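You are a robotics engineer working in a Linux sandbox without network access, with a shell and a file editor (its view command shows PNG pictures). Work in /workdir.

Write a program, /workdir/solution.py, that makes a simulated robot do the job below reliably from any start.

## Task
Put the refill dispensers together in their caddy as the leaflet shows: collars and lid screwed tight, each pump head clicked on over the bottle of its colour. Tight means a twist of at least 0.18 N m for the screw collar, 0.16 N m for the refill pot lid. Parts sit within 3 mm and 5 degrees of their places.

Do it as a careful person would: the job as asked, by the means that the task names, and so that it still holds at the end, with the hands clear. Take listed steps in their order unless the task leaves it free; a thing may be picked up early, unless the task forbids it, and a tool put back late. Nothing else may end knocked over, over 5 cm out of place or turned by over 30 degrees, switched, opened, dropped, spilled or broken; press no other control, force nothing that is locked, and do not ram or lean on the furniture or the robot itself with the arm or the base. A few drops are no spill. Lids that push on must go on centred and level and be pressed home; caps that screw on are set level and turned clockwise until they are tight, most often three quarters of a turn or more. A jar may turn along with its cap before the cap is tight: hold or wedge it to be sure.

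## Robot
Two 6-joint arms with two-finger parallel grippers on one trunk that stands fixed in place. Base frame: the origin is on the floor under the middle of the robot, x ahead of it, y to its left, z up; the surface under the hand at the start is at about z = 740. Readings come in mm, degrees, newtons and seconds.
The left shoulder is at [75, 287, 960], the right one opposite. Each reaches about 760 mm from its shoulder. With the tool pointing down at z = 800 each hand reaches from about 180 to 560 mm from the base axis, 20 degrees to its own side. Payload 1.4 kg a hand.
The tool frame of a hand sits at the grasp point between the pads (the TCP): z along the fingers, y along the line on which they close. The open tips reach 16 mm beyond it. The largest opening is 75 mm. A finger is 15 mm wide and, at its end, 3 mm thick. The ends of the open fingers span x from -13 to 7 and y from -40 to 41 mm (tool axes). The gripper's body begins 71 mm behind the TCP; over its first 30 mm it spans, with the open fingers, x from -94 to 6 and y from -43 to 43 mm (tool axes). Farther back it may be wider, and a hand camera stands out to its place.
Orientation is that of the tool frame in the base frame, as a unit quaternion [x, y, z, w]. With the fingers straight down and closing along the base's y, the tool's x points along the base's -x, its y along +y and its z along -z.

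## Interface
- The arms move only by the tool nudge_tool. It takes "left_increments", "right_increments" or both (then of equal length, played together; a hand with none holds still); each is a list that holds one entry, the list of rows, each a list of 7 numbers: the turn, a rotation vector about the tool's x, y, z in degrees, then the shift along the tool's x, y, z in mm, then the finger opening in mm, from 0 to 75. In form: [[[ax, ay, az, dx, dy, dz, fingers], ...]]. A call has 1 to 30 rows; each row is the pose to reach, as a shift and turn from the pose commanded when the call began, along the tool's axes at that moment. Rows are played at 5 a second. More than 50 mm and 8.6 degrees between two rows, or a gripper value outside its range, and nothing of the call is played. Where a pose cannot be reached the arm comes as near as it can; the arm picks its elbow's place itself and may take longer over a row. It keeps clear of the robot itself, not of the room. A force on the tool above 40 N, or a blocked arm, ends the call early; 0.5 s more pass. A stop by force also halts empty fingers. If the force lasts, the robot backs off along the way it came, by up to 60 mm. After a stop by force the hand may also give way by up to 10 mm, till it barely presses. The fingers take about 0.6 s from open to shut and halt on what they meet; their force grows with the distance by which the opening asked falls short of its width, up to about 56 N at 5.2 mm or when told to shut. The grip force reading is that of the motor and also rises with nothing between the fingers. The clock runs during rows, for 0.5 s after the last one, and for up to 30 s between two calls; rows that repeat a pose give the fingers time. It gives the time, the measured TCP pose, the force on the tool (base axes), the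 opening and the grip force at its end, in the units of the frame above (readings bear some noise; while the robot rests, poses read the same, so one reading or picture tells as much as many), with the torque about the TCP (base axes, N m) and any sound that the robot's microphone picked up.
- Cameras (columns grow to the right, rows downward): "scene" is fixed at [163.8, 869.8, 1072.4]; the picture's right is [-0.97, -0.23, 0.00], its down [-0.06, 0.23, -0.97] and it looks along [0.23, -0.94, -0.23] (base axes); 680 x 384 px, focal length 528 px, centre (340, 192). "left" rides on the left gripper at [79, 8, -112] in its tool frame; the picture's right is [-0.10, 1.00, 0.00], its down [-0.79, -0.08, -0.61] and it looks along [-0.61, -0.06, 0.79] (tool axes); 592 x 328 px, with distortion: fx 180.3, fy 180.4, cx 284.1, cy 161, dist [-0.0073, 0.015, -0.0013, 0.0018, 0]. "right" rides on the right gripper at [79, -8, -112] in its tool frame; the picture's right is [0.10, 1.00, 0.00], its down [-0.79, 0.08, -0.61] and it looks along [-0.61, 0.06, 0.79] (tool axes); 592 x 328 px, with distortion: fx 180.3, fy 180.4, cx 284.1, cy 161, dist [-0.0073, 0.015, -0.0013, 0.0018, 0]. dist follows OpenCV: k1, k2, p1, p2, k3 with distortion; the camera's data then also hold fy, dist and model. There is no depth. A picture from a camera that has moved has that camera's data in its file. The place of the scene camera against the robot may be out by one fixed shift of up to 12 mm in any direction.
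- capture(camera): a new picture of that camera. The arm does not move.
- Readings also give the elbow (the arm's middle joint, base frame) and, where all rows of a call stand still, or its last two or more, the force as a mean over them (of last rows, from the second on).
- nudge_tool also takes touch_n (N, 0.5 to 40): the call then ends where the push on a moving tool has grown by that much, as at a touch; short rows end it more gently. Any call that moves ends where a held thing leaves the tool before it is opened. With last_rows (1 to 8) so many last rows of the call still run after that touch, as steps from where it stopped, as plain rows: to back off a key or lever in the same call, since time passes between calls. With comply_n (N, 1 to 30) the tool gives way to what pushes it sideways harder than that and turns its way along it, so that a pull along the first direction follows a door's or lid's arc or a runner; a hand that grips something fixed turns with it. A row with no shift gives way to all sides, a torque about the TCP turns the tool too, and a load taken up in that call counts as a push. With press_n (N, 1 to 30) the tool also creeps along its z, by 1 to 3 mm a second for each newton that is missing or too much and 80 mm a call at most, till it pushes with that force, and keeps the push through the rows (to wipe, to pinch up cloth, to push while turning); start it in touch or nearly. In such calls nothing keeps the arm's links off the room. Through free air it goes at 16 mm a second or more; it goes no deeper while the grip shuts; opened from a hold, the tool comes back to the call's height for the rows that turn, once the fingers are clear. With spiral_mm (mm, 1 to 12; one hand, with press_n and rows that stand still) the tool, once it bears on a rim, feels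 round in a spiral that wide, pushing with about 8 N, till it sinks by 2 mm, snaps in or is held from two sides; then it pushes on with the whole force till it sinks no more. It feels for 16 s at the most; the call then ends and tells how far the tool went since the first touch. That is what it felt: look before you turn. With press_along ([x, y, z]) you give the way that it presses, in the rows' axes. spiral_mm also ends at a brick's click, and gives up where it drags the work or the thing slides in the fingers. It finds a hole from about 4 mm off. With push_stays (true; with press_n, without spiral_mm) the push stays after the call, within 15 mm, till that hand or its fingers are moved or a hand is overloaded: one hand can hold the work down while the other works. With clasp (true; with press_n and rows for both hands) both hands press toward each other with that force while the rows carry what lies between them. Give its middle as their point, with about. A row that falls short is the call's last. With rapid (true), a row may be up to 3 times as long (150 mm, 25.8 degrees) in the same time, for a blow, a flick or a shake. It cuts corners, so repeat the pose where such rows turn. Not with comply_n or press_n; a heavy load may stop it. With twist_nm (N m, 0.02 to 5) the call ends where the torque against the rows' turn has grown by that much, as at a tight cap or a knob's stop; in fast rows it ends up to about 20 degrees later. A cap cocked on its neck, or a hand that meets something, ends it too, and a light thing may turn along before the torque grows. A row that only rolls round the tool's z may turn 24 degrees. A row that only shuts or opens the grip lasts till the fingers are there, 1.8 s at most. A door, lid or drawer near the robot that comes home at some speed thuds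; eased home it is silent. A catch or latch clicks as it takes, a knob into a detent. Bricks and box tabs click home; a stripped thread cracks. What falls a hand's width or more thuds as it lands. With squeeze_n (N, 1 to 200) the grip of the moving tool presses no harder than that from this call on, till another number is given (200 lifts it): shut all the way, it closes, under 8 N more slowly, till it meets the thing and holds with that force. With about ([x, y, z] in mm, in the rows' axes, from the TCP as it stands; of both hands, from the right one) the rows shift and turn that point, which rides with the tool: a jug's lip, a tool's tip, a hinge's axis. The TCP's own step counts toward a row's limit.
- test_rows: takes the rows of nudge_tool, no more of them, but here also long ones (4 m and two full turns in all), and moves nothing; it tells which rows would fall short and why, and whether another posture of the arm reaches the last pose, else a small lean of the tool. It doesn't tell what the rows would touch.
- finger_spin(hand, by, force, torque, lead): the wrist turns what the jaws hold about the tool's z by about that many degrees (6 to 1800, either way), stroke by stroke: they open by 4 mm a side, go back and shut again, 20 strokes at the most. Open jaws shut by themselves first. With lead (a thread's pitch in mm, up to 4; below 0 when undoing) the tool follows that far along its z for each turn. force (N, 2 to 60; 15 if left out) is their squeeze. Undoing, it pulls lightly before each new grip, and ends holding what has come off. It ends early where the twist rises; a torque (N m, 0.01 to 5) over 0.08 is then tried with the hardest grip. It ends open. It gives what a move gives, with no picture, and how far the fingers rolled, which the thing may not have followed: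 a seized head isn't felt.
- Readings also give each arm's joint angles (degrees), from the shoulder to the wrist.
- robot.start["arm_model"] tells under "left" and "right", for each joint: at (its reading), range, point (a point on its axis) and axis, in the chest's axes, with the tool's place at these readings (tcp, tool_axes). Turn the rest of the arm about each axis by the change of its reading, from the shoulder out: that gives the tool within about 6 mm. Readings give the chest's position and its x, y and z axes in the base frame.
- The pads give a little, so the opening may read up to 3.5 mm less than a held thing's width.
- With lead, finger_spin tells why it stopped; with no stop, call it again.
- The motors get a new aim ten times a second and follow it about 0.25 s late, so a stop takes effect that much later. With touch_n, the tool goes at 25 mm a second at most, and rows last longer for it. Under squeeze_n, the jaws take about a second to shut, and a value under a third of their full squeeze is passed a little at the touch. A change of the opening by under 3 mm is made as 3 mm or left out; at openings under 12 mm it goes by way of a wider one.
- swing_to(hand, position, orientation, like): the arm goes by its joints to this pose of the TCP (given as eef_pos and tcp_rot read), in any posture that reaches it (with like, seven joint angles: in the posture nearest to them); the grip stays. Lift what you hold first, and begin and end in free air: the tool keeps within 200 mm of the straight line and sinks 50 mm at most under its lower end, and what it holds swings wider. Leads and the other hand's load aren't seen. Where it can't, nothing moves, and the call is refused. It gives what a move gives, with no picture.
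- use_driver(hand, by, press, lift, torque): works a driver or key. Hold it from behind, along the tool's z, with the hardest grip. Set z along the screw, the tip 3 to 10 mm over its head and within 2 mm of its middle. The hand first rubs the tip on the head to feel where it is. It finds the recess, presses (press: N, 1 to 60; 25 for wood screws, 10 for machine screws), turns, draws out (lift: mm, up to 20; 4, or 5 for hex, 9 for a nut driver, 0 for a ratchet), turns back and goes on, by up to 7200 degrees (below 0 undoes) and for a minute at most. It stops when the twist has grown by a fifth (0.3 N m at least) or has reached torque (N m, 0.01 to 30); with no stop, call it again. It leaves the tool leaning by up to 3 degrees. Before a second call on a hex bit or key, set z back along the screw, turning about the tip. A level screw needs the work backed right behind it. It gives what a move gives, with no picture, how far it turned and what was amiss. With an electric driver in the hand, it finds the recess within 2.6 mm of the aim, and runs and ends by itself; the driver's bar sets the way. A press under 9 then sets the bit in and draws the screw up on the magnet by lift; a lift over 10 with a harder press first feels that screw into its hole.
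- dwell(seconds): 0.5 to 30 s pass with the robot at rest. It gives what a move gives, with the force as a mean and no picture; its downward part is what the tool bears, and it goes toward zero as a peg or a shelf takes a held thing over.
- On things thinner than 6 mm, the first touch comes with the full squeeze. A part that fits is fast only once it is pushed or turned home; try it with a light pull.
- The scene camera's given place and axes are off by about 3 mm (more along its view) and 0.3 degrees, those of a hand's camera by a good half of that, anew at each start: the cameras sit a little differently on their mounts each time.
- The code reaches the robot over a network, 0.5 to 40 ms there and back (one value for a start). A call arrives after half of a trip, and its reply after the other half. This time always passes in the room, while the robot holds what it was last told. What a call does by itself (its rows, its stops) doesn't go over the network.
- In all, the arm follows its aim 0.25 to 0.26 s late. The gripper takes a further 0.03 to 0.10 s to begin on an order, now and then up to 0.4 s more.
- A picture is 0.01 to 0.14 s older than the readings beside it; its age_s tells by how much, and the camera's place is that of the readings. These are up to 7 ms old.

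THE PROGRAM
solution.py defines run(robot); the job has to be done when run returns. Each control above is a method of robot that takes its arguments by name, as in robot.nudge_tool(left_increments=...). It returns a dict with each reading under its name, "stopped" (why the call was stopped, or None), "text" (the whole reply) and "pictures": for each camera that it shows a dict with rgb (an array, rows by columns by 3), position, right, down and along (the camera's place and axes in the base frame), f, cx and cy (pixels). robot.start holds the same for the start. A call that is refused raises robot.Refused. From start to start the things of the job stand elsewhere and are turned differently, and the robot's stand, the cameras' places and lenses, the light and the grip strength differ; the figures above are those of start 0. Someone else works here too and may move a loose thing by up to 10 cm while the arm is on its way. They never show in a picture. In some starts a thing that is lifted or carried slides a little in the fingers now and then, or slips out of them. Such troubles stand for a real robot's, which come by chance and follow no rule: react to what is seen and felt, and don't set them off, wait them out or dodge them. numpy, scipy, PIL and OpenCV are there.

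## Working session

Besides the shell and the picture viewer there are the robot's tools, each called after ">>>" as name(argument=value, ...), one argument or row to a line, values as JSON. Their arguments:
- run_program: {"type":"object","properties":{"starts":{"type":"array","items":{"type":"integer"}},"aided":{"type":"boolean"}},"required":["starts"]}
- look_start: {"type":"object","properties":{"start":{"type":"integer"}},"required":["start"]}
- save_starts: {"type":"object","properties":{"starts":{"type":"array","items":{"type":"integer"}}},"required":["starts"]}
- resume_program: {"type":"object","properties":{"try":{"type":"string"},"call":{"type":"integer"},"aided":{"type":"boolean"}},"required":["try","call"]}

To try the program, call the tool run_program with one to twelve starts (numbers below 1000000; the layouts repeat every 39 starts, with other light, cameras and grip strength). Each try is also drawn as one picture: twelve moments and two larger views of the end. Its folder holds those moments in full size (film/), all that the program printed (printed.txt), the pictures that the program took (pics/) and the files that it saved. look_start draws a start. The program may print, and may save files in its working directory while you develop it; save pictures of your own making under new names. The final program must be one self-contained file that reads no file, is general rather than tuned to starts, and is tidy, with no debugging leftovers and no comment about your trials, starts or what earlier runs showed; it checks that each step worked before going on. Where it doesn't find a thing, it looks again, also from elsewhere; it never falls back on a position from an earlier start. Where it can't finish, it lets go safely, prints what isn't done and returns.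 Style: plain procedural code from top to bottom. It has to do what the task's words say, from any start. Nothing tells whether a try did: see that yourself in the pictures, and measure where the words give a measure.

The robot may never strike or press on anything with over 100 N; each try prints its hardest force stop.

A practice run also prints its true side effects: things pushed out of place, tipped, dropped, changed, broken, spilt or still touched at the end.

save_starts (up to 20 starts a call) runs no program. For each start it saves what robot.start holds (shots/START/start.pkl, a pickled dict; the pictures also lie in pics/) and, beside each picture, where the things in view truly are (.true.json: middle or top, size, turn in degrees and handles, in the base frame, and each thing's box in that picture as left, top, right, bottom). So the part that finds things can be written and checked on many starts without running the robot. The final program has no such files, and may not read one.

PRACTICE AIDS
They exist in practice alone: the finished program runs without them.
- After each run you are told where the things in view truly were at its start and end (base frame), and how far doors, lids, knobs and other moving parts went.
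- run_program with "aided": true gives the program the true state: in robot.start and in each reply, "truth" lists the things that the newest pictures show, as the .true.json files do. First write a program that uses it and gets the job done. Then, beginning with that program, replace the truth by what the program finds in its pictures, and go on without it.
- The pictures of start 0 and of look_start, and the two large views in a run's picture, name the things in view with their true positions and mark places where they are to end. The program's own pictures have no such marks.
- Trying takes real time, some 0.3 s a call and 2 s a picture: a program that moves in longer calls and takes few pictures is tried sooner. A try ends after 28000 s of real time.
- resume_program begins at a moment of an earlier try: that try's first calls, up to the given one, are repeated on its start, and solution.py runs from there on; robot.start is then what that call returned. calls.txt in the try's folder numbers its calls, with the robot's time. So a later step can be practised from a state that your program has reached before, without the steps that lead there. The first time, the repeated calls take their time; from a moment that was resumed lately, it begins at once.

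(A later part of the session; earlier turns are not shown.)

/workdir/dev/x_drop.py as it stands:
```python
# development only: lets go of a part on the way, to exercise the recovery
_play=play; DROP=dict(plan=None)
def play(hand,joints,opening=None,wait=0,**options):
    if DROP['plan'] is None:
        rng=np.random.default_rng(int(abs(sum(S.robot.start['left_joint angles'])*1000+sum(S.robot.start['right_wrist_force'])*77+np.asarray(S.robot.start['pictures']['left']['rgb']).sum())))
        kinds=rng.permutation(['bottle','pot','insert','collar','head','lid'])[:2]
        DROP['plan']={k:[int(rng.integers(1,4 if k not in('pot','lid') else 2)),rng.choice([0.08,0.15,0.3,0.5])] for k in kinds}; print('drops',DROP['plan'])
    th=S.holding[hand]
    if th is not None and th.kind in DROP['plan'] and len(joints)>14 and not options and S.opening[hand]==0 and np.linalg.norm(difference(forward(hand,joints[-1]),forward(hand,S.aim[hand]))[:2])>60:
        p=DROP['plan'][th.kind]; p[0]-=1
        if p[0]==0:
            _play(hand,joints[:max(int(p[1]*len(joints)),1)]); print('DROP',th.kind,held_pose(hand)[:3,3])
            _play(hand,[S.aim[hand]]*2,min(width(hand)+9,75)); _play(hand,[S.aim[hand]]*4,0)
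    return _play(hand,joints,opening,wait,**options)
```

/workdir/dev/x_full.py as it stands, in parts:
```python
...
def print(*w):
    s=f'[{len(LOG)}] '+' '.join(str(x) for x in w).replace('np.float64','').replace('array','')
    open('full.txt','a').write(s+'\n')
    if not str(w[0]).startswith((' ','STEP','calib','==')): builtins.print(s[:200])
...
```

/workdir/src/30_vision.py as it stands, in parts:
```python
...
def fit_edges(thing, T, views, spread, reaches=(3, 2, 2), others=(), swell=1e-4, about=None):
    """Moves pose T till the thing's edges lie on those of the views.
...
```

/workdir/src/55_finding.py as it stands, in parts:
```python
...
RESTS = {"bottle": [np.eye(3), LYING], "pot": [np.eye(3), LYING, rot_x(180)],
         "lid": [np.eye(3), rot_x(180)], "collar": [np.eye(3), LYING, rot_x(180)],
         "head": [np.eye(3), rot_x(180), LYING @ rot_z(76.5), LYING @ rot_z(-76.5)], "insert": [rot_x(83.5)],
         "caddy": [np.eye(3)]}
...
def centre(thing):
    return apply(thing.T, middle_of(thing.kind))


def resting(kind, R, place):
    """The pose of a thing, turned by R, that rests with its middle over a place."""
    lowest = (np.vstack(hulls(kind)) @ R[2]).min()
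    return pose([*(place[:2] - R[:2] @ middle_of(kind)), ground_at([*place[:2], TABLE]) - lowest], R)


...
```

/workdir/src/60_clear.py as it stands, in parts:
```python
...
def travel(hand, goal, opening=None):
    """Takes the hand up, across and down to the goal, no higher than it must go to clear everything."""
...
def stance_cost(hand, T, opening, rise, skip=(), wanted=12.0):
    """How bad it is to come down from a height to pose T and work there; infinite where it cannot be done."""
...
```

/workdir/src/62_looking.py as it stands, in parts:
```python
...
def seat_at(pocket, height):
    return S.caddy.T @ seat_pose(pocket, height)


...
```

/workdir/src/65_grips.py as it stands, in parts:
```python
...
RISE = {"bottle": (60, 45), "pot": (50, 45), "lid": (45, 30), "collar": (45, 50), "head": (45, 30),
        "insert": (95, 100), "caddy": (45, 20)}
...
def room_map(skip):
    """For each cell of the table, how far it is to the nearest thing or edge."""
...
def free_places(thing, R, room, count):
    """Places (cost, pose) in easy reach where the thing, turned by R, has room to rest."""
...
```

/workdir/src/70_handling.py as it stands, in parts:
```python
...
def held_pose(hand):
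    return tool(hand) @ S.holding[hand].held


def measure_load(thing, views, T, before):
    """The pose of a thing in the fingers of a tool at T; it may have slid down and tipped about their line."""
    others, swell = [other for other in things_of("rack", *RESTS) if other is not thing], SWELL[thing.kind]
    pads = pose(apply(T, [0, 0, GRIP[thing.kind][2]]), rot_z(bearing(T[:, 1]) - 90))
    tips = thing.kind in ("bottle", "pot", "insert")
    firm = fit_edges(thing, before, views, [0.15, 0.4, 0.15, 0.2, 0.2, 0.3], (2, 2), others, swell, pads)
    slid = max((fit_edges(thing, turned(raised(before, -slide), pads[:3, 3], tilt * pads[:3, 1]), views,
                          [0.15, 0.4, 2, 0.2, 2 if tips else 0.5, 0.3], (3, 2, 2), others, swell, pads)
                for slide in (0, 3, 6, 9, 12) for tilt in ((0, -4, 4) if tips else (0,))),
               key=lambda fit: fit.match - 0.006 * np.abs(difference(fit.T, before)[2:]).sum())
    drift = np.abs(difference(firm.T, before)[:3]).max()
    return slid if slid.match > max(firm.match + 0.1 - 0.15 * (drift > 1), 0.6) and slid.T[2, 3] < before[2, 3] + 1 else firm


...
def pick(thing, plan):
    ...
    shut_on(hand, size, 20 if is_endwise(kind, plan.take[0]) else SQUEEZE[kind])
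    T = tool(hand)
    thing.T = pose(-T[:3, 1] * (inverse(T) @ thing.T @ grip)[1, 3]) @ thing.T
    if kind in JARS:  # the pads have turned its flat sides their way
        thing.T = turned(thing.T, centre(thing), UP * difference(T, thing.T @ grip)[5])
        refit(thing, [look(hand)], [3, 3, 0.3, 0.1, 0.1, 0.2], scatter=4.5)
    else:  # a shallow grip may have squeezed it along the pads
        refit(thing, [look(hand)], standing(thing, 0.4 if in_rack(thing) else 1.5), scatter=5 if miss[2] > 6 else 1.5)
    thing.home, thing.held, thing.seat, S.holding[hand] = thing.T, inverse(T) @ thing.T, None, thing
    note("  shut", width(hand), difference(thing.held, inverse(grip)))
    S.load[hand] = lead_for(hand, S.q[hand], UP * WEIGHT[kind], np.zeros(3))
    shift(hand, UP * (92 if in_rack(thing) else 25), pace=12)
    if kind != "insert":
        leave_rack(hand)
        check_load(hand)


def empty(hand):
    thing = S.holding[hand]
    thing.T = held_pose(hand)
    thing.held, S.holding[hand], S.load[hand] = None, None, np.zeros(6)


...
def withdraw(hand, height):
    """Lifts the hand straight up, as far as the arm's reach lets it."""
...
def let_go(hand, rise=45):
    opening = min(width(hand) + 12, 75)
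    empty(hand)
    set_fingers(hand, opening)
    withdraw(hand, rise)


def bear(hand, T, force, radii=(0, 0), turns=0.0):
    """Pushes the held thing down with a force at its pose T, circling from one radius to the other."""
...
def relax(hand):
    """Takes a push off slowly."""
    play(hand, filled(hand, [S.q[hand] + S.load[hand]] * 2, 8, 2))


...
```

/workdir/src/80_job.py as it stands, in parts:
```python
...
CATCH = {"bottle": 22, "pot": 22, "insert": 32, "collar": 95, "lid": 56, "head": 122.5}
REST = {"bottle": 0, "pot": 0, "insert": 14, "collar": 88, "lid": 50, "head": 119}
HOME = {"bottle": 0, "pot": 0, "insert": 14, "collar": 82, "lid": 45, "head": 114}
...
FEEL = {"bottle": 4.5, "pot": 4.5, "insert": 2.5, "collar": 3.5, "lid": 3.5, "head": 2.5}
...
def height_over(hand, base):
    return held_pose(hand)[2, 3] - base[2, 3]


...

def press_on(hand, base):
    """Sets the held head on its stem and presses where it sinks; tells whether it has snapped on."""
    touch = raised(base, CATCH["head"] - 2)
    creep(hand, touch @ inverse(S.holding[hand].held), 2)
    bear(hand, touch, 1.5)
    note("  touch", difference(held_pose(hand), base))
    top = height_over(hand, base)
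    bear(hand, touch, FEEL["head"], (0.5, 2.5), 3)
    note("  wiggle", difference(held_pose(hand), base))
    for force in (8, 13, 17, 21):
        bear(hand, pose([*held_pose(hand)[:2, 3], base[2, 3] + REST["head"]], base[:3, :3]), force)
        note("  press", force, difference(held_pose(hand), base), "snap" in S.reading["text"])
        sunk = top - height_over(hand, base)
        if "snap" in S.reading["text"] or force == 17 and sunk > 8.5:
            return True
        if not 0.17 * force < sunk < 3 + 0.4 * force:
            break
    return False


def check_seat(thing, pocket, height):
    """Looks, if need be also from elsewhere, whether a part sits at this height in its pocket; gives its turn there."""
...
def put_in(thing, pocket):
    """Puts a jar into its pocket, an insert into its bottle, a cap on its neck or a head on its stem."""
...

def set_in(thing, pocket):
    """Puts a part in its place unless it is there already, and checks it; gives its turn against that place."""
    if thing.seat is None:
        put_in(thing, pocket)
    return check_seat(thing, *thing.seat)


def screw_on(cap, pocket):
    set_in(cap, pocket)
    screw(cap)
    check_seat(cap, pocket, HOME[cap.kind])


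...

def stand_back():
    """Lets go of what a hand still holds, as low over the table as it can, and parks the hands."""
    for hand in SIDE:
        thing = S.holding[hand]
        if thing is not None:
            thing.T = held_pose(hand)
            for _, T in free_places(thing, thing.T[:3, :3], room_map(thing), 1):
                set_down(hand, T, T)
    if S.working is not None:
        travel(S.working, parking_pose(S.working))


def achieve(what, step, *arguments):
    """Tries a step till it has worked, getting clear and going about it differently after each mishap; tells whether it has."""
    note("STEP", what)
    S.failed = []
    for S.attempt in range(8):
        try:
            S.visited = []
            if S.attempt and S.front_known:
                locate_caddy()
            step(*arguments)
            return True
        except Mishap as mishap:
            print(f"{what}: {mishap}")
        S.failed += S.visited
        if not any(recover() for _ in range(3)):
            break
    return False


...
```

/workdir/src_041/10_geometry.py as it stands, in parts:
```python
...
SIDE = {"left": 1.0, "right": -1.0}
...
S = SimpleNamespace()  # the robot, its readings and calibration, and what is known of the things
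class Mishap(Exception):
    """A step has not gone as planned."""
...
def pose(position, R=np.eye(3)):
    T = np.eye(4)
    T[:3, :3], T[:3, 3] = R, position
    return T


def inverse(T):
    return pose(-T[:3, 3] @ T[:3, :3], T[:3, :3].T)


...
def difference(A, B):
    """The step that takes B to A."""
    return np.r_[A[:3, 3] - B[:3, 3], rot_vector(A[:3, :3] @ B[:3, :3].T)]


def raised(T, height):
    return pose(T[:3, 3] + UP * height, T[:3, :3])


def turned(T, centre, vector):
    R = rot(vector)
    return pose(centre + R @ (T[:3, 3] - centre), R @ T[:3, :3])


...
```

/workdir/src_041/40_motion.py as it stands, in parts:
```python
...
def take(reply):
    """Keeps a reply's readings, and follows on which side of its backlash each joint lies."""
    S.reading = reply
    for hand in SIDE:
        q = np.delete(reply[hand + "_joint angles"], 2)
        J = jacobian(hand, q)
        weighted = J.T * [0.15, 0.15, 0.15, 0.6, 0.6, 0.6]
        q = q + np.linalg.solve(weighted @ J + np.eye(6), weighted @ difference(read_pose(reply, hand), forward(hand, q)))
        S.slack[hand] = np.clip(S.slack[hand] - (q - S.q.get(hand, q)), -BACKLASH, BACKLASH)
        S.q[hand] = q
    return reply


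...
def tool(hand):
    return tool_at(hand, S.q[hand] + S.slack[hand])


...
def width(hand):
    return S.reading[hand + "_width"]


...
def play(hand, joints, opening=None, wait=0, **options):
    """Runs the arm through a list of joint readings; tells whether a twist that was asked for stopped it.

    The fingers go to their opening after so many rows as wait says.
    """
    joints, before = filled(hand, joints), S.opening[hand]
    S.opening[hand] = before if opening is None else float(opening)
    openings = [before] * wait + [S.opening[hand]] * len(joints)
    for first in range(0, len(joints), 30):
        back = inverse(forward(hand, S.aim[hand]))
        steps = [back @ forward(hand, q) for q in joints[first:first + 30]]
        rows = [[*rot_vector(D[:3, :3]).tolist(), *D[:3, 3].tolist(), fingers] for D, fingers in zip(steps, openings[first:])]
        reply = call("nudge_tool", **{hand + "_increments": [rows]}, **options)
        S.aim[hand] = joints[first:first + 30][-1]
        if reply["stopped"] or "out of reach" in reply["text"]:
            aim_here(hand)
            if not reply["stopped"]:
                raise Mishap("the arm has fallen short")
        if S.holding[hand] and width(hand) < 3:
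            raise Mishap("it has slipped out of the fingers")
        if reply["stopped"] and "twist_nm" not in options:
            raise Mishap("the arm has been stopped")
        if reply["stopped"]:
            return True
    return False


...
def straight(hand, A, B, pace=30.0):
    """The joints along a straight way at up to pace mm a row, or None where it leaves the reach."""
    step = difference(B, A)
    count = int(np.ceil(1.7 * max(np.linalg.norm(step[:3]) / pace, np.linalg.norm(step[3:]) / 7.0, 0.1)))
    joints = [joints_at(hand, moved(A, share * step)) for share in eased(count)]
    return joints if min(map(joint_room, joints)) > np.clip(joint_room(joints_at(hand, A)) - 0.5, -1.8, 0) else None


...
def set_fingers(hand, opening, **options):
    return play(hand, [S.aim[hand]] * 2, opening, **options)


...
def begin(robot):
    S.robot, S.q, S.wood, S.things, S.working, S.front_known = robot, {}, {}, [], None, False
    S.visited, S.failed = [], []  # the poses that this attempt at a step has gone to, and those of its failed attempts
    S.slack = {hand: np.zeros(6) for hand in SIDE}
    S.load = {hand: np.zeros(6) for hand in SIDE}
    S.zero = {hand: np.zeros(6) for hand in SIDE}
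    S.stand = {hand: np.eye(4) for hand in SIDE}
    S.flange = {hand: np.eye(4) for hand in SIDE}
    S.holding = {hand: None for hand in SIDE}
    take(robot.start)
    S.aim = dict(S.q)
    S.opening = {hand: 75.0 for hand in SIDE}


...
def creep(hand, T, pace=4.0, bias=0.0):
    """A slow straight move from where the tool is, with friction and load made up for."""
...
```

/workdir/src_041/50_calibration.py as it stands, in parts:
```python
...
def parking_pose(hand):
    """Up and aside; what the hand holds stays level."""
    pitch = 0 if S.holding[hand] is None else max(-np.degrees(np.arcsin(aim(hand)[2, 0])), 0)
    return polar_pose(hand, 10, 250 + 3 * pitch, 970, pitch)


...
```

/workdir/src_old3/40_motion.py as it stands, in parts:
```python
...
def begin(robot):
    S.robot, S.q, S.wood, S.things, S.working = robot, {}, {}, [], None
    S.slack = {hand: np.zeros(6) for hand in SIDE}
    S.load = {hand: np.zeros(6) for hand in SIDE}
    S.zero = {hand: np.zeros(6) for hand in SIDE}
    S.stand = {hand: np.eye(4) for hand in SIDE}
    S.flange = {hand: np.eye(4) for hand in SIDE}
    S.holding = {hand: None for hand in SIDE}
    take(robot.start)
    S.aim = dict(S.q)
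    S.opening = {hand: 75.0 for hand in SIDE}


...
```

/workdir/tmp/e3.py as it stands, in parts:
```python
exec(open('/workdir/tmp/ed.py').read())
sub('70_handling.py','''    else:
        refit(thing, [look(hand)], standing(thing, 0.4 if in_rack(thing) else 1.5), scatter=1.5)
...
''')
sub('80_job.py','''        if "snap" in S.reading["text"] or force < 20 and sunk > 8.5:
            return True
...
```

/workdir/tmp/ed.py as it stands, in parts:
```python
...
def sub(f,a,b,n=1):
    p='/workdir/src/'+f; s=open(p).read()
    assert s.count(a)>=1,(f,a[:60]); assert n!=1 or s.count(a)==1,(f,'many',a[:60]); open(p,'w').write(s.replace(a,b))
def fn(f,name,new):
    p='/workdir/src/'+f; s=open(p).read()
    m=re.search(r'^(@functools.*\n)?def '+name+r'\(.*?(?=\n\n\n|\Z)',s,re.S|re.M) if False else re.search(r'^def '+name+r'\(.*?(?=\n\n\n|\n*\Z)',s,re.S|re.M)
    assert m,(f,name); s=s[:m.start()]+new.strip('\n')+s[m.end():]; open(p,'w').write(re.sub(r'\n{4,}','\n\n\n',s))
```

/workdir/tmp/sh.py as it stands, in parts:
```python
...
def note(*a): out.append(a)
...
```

```bash
cd /workdir; cp -r src src_049; cat > tmp/e50.py <<'E'
exec(open('/workdir/tmp/ed.py').read())
sub('40_motion.py','''    S.reading = reply
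''','''    S.reading = reply
    S.snapped |= "snap" in reply["text"]
''')
sub('40_motion.py','''        if S.holding[hand] and width(hand) < 3:
            raise Mishap("it has slipped out of the fingers")''','''        if S.holding[hand] and width(hand) < S.holding[hand].grip_width - 4:
            raise Mishap("it has slipped")''')
sub('40_motion.py','''    S.robot, S.q, S.wood, S.things, S.working, S.front_known = robot, {}, {}, [], None, False
''','''    S.robot, S.q, S.wood, S.things, S.working = robot, {}, {}, [], None
    S.front_known, S.snapped = False, False
''')
sub('70_handling.py','''    thing.home, thing.held, thing.seat, S.holding[hand] = thing.T, inverse(T) @ thing.T, None, thing
''','''    thing.home, thing.held, thing.grip_width, S.holding[hand] = thing.T, inverse(T) @ thing.T, width(hand), thing
''')
sub('70_handling.py','''    slid = max((fit_edges(thing, turned(raised(before, -slide), pads[:3, 3], tilt * pads[:3, 1]), views,
                          [0.15, 0.4, 2, 0.2, 2 if tips else 0.5, 0.3], (3, 2, 2), others, swell, pads)
                for slide in (0, 3, 6, 9, 12) for tilt in ((0, -4, 4) if tips else (0,))),
''','''    tilts = (0,) if not tips else (0, -4, 4) if firm.match > 0.4 else range(-32, 33, 4)
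    slid = max((fit_edges(thing, turned(raised(before, -slide), pads[:3, 3], tilt * pads[:3, 1]), views,
                          [0.15, 0.4, 2, 0.2, 2 if tips else 0.5, 0.3], (3, 2, 2), others, swell, pads)
                for slide in (0, 3, 6, 9, 12) for tilt in tilts),
''')
fn('70_handling.py','recover','''def feel_down(hand):
    """Lowers the held thing step by step till something bears it, and lets it go there."""
    start = tool(hand)
    for depth in range(3, 150, 3):
        lower = raised(start, -depth)
        if not straight(hand, tool(hand), lower):
            break
        creep(hand, lower)
        if tool(hand)[2, 3] > lower[2, 3] + 3.5:
            break
    relax(hand)
    let_go(hand, 60)


def ease_aside(hand):
    """Puts a thing that lies in the fingers in an unknown way on a free spot of the table, by feel."""
    thing = S.holding[hand]
    thing.T = held_pose(hand)
    places = [raised(T, 45) @ inverse(thing.held) for _, T in free_places(thing, thing.T[:3, :3], room_map(thing), 8)]
    places = [T for T in places if stance_cost(hand, raised(T, -45), width(hand) + 12, 45) < np.inf]
    if not places:
        raise Mishap("there is no place to put it")
    withdraw(hand, 45)
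    travel(hand, places[0])
    feel_down(hand)


def recover(get_rid):
    """Gets the hands empty, by the way that is given, and clear after a mishap; tells whether they are."""
    try:
        for hand in sorted(SIDE, key=lambda hand: hand != S.working):
            thing = S.holding[hand]
            if thing is not None and width(hand) < 3:
                empty(hand)
                is_back = thing.kind == "insert" and np.linalg.norm((thing.T - thing.home)[:2, 3]) < 15
                thing.T = thing.home if is_back else resting(thing.kind, RESTS[thing.kind][0], centre(thing))
            elif thing is not None and width(hand) < thing.grip_width - 4:
                thing.grip_width, get_rid = width(hand), ease_aside
            if hand == S.working:
                relax(hand)
                if S.holding[hand] is None and S.opening[hand] == 0:
                    set_fingers(hand, min(width(hand) + 12, 75))
                withdraw(hand, 50 if S.holding[hand] is None else RISE[thing.kind][1])
            if S.holding[hand] is not None:
                get_rid(hand)
    except Mishap as mishap:
        print(f"getting clear: {mishap}")
        return False
    return True
''')
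fn('80_job.py','press_on','''def press_on(hand, base):
    """Sets the held head on its stem and presses ever harder while it sinks; tells whether it has snapped on."""
    touch, S.snapped = raised(base, CATCH["head"] - 2), False
    creep(hand, touch @ inverse(S.holding[hand].held), 2)
    bear(hand, touch, 1.5)
    note("  touch", difference(held_pose(hand), base))
    top = height_over(hand, base)
    bear(hand, touch, FEEL["head"], (0.5, 2.5), 3)
    note("  wiggle", difference(held_pose(hand), base))
    for force in (8, 13, 17, 21, 25, 29):
        bear(hand, pose([*held_pose(hand)[:2, 3], base[2, 3] + REST["head"]], base[:3, :3]), force)
        note("  press", force, difference(held_pose(hand), base), S.snapped)
        if S.snapped or not 0.17 * force < top - height_over(hand, base) < 3 + 0.4 * force:
            break
    return S.snapped
''')
fn('80_job.py','set_in','''def set_in(thing, pocket):
    """Puts a part in its place unless it is there already, and checks it; gives its turn against that place.

    A part that was last known over its pocket may have dropped in, so every second attempt looks there first.
    """
    if thing.seat is None and S.attempt % 2 and thing.T is not None and (thing.kind != "head" or S.snapped):
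        if np.linalg.norm(centre(thing)[:2] - seat_at(pocket, 0)[:2, 3]) < 20:
            thing.seat = pocket, (HOME if thing.kind == "head" else REST)[thing.kind]
    if thing.seat is None:
        put_in(thing, pocket)
    return check_seat(thing, *thing.seat)
''')
fn('80_job.py','stand_back','''def stand_back():
    if any(S.holding.values()):
        raise Mishap("a hand still holds something")
    if S.working is not None:
        travel(S.working, parking_pose(S.working))
''')
sub('80_job.py','''    S.failed = []
    for S.attempt''','''    S.failed, S.snapped = [], False
    for S.attempt''')
sub('80_job.py','''        if not any(recover() for _ in range(3)):''','''        if not any(map(recover, (put_aside, ease_aside, ease_aside, feel_down))):''')
E
python3 tmp/e50.py; grep -n "def new_thing" -A8 src/55_finding.py; grep -n "thing.seat\b" src/70_handling.py; cat src/55_finding.py
```

```text
15:def new_thing(kind, T=None, colour=None):
16-    thing = SimpleNamespace(number=next(NUMBERS), kind=kind, T=T, colour=colour, held=None, match=1.0, seat=None)
17-    S.things.append(thing)
18-    return thing
19-
20-
21-def things_of(*kinds):
22-    return [thing for thing in S.things if thing.kind in kinds and thing.T is not None]
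23-
# ---------------------------------------------------------------- finding things

CELL = 3.0
XS, YS = np.arange(130, 740, CELL), np.arange(-690, 690, CELL)
NUMBERS = itertools.count()
LYING = rot_x(90)
# The ways in which a kind of thing can rest, as turns from upright.
RESTS = {"bottle": [np.eye(3), LYING], "pot": [np.eye(3), LYING, rot_x(180)],
         "lid": [np.eye(3), rot_x(180)], "collar": [np.eye(3), LYING, rot_x(180)],
         "head": [np.eye(3), rot_x(180), LYING @ rot_z(76.5), LYING @ rot_z(-76.5)], "insert": [rot_x(83.5)],
         "caddy": [np.eye(3)]}
UPRIGHT = {"bottle": 0.15, "pot": 0.2, "lid": 0.08, "collar": 0.08, "head": 0.04, "insert": 0.0}  # how much likelier that is


def new_thing(kind, T=None, colour=None):
    thing = SimpleNamespace(number=next(NUMBERS), kind=kind, T=T, colour=colour, held=None, match=1.0, seat=None)
    S.things.append(thing)
    return thing


def things_of(*kinds):
    return [thing for thing in S.things if thing.kind in kinds and thing.T is not None]


@functools.lru_cache(None)
def hulls(kind):
    """The corners of each convex piece of a thing."""
    return [np.array([high[0] * heading(a) + z * UP for a in range(0, 360, 30) for z in (low[2], high[2])] if is_round
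                     else list(itertools.product(*zip(low, high)))) for is_round, low, high in SOLIDS[kind]]


def silhouette(view, kind, T, corner=(0, 0), size=None):
    """The pixels that a thing at pose T covers, in the whole picture or in a window of it."""
    mask = np.zeros(size or view.free.shape, np.uint8)
    for points in hulls(kind):
        points = apply(T, points)
        if ((points - view.camera[:3, 3]) @ view.camera[:3, 2]).min() > 5:
            pixels = np.clip(project(view.lens, view.camera, points) - corner, -2000, 2000)
            cv2.fillConvexPoly(mask, cv2.convexHull(np.round(8 * pixels).astype(np.int32)), 1, shift=3)
    return mask


def unexplained(view, thing):
    """The part of a picture in which neither the gripper nor another known thing shows."""
    covered = sum(silhouette(view, other.kind, other.T) for other in things_of("rack", *RESTS) if other is not thing)
    return (view.free > 0) & (cv2.dilate(covered, np.ones((3, 3), np.uint8)) == 0)


def share_maps(views, names, z, masks=None):
    """For each colour and each cell of a level plane, the share of the views that show the colour there."""
    grid = np.stack(np.broadcast_arrays(XS[:, None], YS[None, :], float(z)), -1)
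    total = np.zeros(grid.shape[:2] + (len(names) + 1,))
    for view, mask in zip(views, masks or [view.free > 0 for view in views]):
        layers = np.dstack([mask & colours(view)[name] for name in names] + [mask]).astype(np.float32)
        ray = view.camera[:3, 3] - grid
        steepness = np.maximum(ray[..., 2], 0) / np.linalg.norm(ray, axis=2)
        total += sample(layers, project(view.lens, view.camera, grid)) * (steepness ** 3 * (steepness > 0.25))[..., None]
    return np.moveaxis(total[..., :-1] / (total[..., -1:] + 0.01), -1, 0).astype(np.float32)


def best_patch(layers, yaws, allowed):
    """The level pose at which rectangles, each (map, x from, x to, y from, y to, weight), hold the most."""
    best, reach = (-np.inf, None), 80
    offsets = np.stack(np.meshgrid(*[CELL * np.arange(-reach, reach + 1)] * 2, indexing="ij"), -1)
    for yaw in yaws:
        x, y = np.moveaxis(offsets @ rot_z(yaw)[:2, :2], -1, 0)
        score = 0
        for image, x0, x1, y0, y1, weight in layers:
            inside = np.clip(np.minimum.reduce([x - x0, x1 - x, y - y0, y1 - y]) / CELL + 0.5, 0, 1)
            score = score + cv2.filter2D(image, -1, (weight * inside).astype(np.float32), borderType=cv2.BORDER_CONSTANT)
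        i, j = np.unravel_index(np.where(allowed, score, -np.inf).argmax(), score.shape)
        if score[i, j] > best[0]:
            best = score[i, j], pose([XS[i], YS[j], TABLE], rot_z(yaw))
    return best[1]


def find_furniture(views):
    """Finds the boards, the rack, the leaflet, the walls, the cloth and the table's front edge."""
    wood, grey, pale = share_maps(views, ("wood", "grey", "pale"), TABLE + 4)
    x, y = np.meshgrid(XS, YS, indexing="ij")
    new_thing("shelf", np.eye(4))
    for kind, side in (("tray", y > 0), ("board", y < 0)):
        a, b = extent(kind)[1][:2]
        layers = [(grey - wood, -a, a, -b, b, 1), (wood, -a - 20, a + 20, -b - 20, b + 20, 1), (wood, -a, a, -b, b, -1)]
        board = new_thing(kind, best_patch(layers, range(-120, -59, 2), side))
        board.T = fit_edges(board, board.T, views, [4, 4, 0.1, 0.01, 0.01, 2], (4, 3, 2, 2)).T
    S.rack, S.bay = (new_thing(kind, board.T @ pose([0, RACK_Y, BOARD_TOP])) for kind in ("rack", "bay"))
    layers = [(pale - wood, -210, 210, 0, 25, 1), (wood - pale, -235, 235, -25, 0, 1),
              (wood - pale, -250, -215, 0, 25, 1), (wood - pale, 215, 250, 0, 25, 1)]
    new_thing("leaflet", best_patch(layers, range(-110, -69, 2), x > board.T[0, 3] + 120))
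    pink = share_maps(views, ("pink",), TABLE + 25)[0]
    cloth = cv2.erode((pink > 0.7).astype(np.uint8), cv2.getStructuringElement(cv2.MORPH_ELLIPSE, (21, 21)))
    rim = cloth > cv2.erode(cloth, np.ones((3, 3), np.uint8))
    for place in np.c_[x[rim], y[rim]]:
        if all(np.linalg.norm(place - other.T[:2, 3]) > 35 for other in things_of("cloth")):
            new_thing("cloth", pose([*place, TABLE]))
    middle = (XS > board.T[0, 3] - 150) & (XS < board.T[0, 3] + 100)
    walled = (pale[middle] > 0.5).mean(0) > 0.5
    for turn, side, near in ((0, 1, things_of("tray")[0]), (180, -1, board)):
        beyond = side * YS[walled & (side * (YS - near.T[1, 3]) > 150)]
        new_thing("wall", pose([400, side * (beyond.min(initial=700) - 15), TABLE], rot_z(turn)))
    front = XS[(wood[:, np.abs(YS) < 300] > 0.7).mean(1) > 0.6].min()
    patches = cv2.connectedComponents((pink > 0.5).astype(np.uint8))[1]
    S.table = (x > front) & ~np.isin(patches, patches[cloth > 0])


def ground_at(points, margin=0.0):
    """The height of the table or a board under points, or that of a board's rim where it is within the margin."""
    inside = np.max([(extent(board.kind)[1][:2] - np.abs(apply(inverse(board.T), points)[..., :2])).min(-1)
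                     for board in things_of("tray", "board")], 0)
    return TABLE + np.where(np.abs(inside - 2) < margin, BOARD_RIM, BOARD_TOP * (inside > 0))


def middle_of(kind):
    return UP * extent(kind)[0][2]


def centre(thing):
    return apply(thing.T, middle_of(thing.kind))


def resting(kind, R, place):
    """The pose of a thing, turned by R, that rests with its middle over a place."""
    lowest = (np.vstack(hulls(kind)) @ R[2]).min()
    return pose([*(place[:2] - R[:2] @ middle_of(kind)), ground_at([*place[:2], TABLE]) - lowest], R)


def likeness(thing, T, windows):
    """How well a thing at pose T matches a patch of its colour in the windows, from 0 to 1; each may be a little off."""
    both = either = 0.0
    for w in windows:
        shape = silhouette(w.view, thing.kind, T, w.corner, w.open.shape)
        inside, around = (cv2.matchTemplate(w.padded, mask.astype(np.float32), cv2.TM_CCORR)
                          for mask in (shape, cv2.dilate(shape, w.margin) - shape))
        shown = np.count_nonzero(shape & w.open)
        best = (w.discount * inside / (shown + around + 1)).argmax()
        both += w.weight * min(inside.flat[best], shown) * w.discount.flat[best]
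        either += w.weight * (shown + around.flat[best])
    return both / max(either, 1e-9)


def windows_round(thing, point, views, masks):
    """The best few views of a point, each cut down to what lies near it."""
    windows, radius = [], np.linalg.norm(np.vstack(hulls(thing.kind)) - middle_of(thing.kind), axis=1).max() + 7
    cross = np.vstack([np.eye(3), -np.eye(3)])
    for view, mask in zip(views, masks):
        ray = point - view.camera[:3, 3]
        distance, squareness = np.linalg.norm(ray), unit(ray) @ view.camera[:3, 2] * -unit(ray)[2]
        around = project(view.lens, view.camera, point + radius * cross @ view.camera[:3, :3].T)
        low, high = np.clip([around.min(0), around.max(0) + 1], 0, mask.shape[::-1]).astype(int)
        core = sample(mask.astype(np.float32), project(view.lens, view.camera, point + 0.35 * radius * cross)).mean()
        if core > 0.6 and squareness > 0.25 and (high - low).min() > 4:
            cut = np.s_[low[1]:high[1], low[0]:high[0]]
            colour = (colours(view)[thing.colour] & mask)[cut].astype(np.uint8)
            gap = int((3600 if thing.kind in JARS else 400) / distance) // 2 * 2 + 1
            colour = cv2.morphologyEx(np.pad(colour, gap), cv2.MORPH_CLOSE, np.ones((gap, gap), np.uint8))[gap:-gap, gap:-gap] & mask[cut]
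            shifts = np.arange(-3, 4) * distance / view.lens["f"]
            windows.append(SimpleNamespace(view=view, corner=low, open=mask[cut], padded=np.pad(colour, 3).astype(np.float32),
                                           margin=np.ones((int(1000 / distance) * 2 + 3,) * 2, np.uint8), rank=distance / (core ** 2 * squareness),
                                           discount=1 - 0.004 * np.add.outer(shifts ** 2, shifts ** 2),
                                           weight=(core * squareness) ** 2 / np.prod(np.ptp(around, axis=0)) / distance))
    return sorted(windows, key=lambda w: w.rank)[:4]


def climb(thing, R, place, windows):
    """Shifts and turns a resting thing for as long as it covers its colour better."""
    x = np.array([place[0], place[1], 0.0])
    best = likeness(thing, resting(thing.kind, R, x), windows)
    for size in (5, 2.5, 1.2):
        for step in size * np.vstack([np.diag([1, 1, 3]), np.diag([-1, -1, -3])]):
            for _ in range(4):
                score = likeness(thing, resting(thing.kind, rot_z((x + step)[2]) @ R, x + step), windows)
                if score <= best:
                    break
                x, best = x + step, score
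    return best, resting(thing.kind, rot_z(x[2]) @ R, x)


def spots_for(thing, views, masks):
    """The places where the views show a patch of the thing's colour and about its size."""
    size, points = min(extent(thing.kind)[1][0], 16) / CELL, []
    taken = [other for other in things_of("leaflet", "wall", "cloth", *RESTS) if other is not thing]
    for z in TABLE + np.array({"bottle": (70, 25), "pot": (50, 25)}.get(thing.kind, (13,))):
        share = share_maps(views, (thing.colour,), z, masks)[0]
        score = cv2.GaussianBlur(share, (0, 0), 0.6 * size) - cv2.GaussianBlur(share, (0, 0), 2.5 * size)
        peaks = np.argwhere(S.table & (score > 0.08) & (score == cv2.dilate(score, np.ones((11, 11), np.uint8))))
        spots = [np.array([XS[i], YS[j], TABLE + 4 + middle_of(thing.kind)[2]]) for i, j in sorted(peaks, key=lambda p: -score[tuple(p)])]
        points += [spot for spot in spots if all(gap_to(other, np.r_[spot, 0][None]) > 3 for other in taken)
                   and all(np.linalg.norm(spot - point) > 8 for point in points)][:5]
    return points


def edge_match(thing, T, views):
    """The pose near T that the views bear out by their edges, each on its own, and how well they do."""
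    others = [other for other in things_of("rack", *RESTS) if other is not thing]
    starts = [T] + [pose(3 * heading(angle)) @ T for angle in range(0, 360, 90) if thing.kind in ("collar", "lid")]
    fits = [max((fit_edges(thing, start, [view], [3, 3, 0.3, 0.1, 0.1, 8], (4, 3, 2, 2), others, SWELL[thing.kind])
                 for start in starts), key=lambda fit: fit.match) for view in views]
    step = np.median([difference(fit.T, T) for fit in fits], 0) * [1, 1, 0, 0, 0, 1]
    return sum(fit.match * fit.count for fit in fits) / (sum(fit.count for fit in fits) + 5), moved(T, step)


def shows_socket(T, views):
    """Whether the upper end of a head that stands at pose T has the dark hole in it."""
    top, circle = apply(T, middle_of("head")) + 9 * UP, np.array([heading(angle) for angle in range(0, 360, 30)])
    lights = [[sample(view.image, project(view.lens, view.camera, top + radius * circle)).sum(1) for radius in (1.5, 6)] for view in views]
    return np.median([np.percentile(inner, 25) / (np.median(outer) + 1) for inner, outer in lights]) < 0.55


def find_all(things, views):
    """Finds things afresh, each in what those before it leave unexplained."""
    for thing in things:
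        thing.T = None
    for thing in things:
        find(thing, views)


def find(thing, views, near=None):
    """Looks for a thing that rests on the table or a board, and notes its pose; tells whether it is there."""
    masks, found, checked = [unexplained(view, thing) for view in views], [], []
    for point in spots_for(thing, views, masks):
        windows = windows_round(thing, point, views, masks)
        for rest in RESTS[thing.kind] if windows and (near is None or np.linalg.norm((point - near)[:2]) < 25) else ():
            turns = sorted((rot_z(yaw) @ rest for yaw in range(0, 360, 20)),
                           key=lambda R: -likeness(thing, resting(thing.kind, R, point), windows))
            found.append((*climb(thing, turns[0], point, windows), windows))
    for score, T, windows in sorted(found, key=lambda item: -item[0])[:5]:
        for yaw in (0,) if thing.kind in ("collar", "lid", "head") else (0, 180) if abs(T[2, 2]) < 0.5 else range(-45, 45, 15):
            best_views = [w.view for w in windows[:3]]
            match, fitted = edge_match(thing, turned(T, apply(T, middle_of(thing.kind)), yaw * UP), best_views)
            if thing.kind != "head" or abs(T[2, 2]) < 0.9 or shows_socket(fitted, best_views) == (T[2, 2] < 0):
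                checked.append((score + match + UPRIGHT[thing.kind] * (T[2, 2] > 0.9), score, match, fitted))
    checked.sort(key=lambda item: -item[0])
    note("  find", thing.kind, thing.colour, [(round(float(m), 2), round(float(s), 2), T[:2, 3].round().tolist(), round(tilt_of(T))) for t, s, m, T in checked[:5]])
    if not checked or checked[0][0] < 1.1 or checked[0][2] < 0.42:
        return False
    thing.score, _, _, T = checked[0]
    if is_two_faced(thing.kind, T) and thing.T is not None and T[:3, 2] @ thing.T[:3, 2] < 0:
        T = turned(T, apply(T, middle_of(thing.kind)), 180 * UP)
    thing.T, thing.seat = T, None
    return True
```

```bash
cd /workdir; cat > tmp/e51.py <<'E'
exec(open('/workdir/tmp/ed.py').read())
sub('70_handling.py','''    withdraw(hand, 45)
    travel(hand, places[0])
''','''    withdraw(hand, 45)
    thing.held = inverse(tool(hand)) @ raised(held_pose(hand), -35)
    travel(hand, places[0])
''')
E
python3 tmp/e51.py; python3 dev/build.py dev/dbg.py dev/x_full.py dev/x_drop.py; cat tmp/ev.py
```

```text
2377 lines
"""what truly happened round each 'not where it was'"""
import sys,pickle,glob,re,numpy as np
for d in sorted(sum([glob.glob(f'/workdir/runs/{r}_*/log.pkl') for r in sys.argv[1:]],[])):
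    txt=open(d.replace('log.pkl','full.txt')).read(); ev=re.findall(r'\[(\d+)\] (.*): (?:it is not where|the fingers shut|something is in)',txt)
    if not ev: continue
    D=pickle.load(open(d,'rb'))
    caps=[l for l in D['log'] if l['call']=='capture' and l.get('truth')]
    board=[t for l in caps for t in l['truth'] if t['name']=='pump board'][0]
    def loc(p):
        a=np.radians(board['yaw']); v=np.subtract(p[:2],board['centre'][:2]); return np.round([v[0]*np.cos(a)+v[1]*np.sin(a),-v[0]*np.sin(a)+v[1]*np.cos(a)-15]).astype(int).tolist()
    done=set()
    for n,what in ev:
        n=int(n)
        if what in done: continue
        done.add(what); k=[w for w in('collar','head','lid','insert','pot','caddy','bottle') if w in what]; k=k[0] if k else 'x'; k={'bottle':'dispenser'}.get(k,k)
        old=[t for l in caps if l['n']<n-4 for t in l['truth'] if k in t['name']]
        new=[(l['n'],t) for l in caps if n-4<=l['n']<n+12 for t in l['truth'] if k in t['name'] and t['centre'][2]<815 and all(np.linalg.norm(np.subtract(t['centre'],u['centre']))>6 for u in old)]
        print(d.split('/')[-2],n,what[:28],[(m,t['centre'],loc(t['centre']),t['tilt']) for m,t in new[:1]])
```

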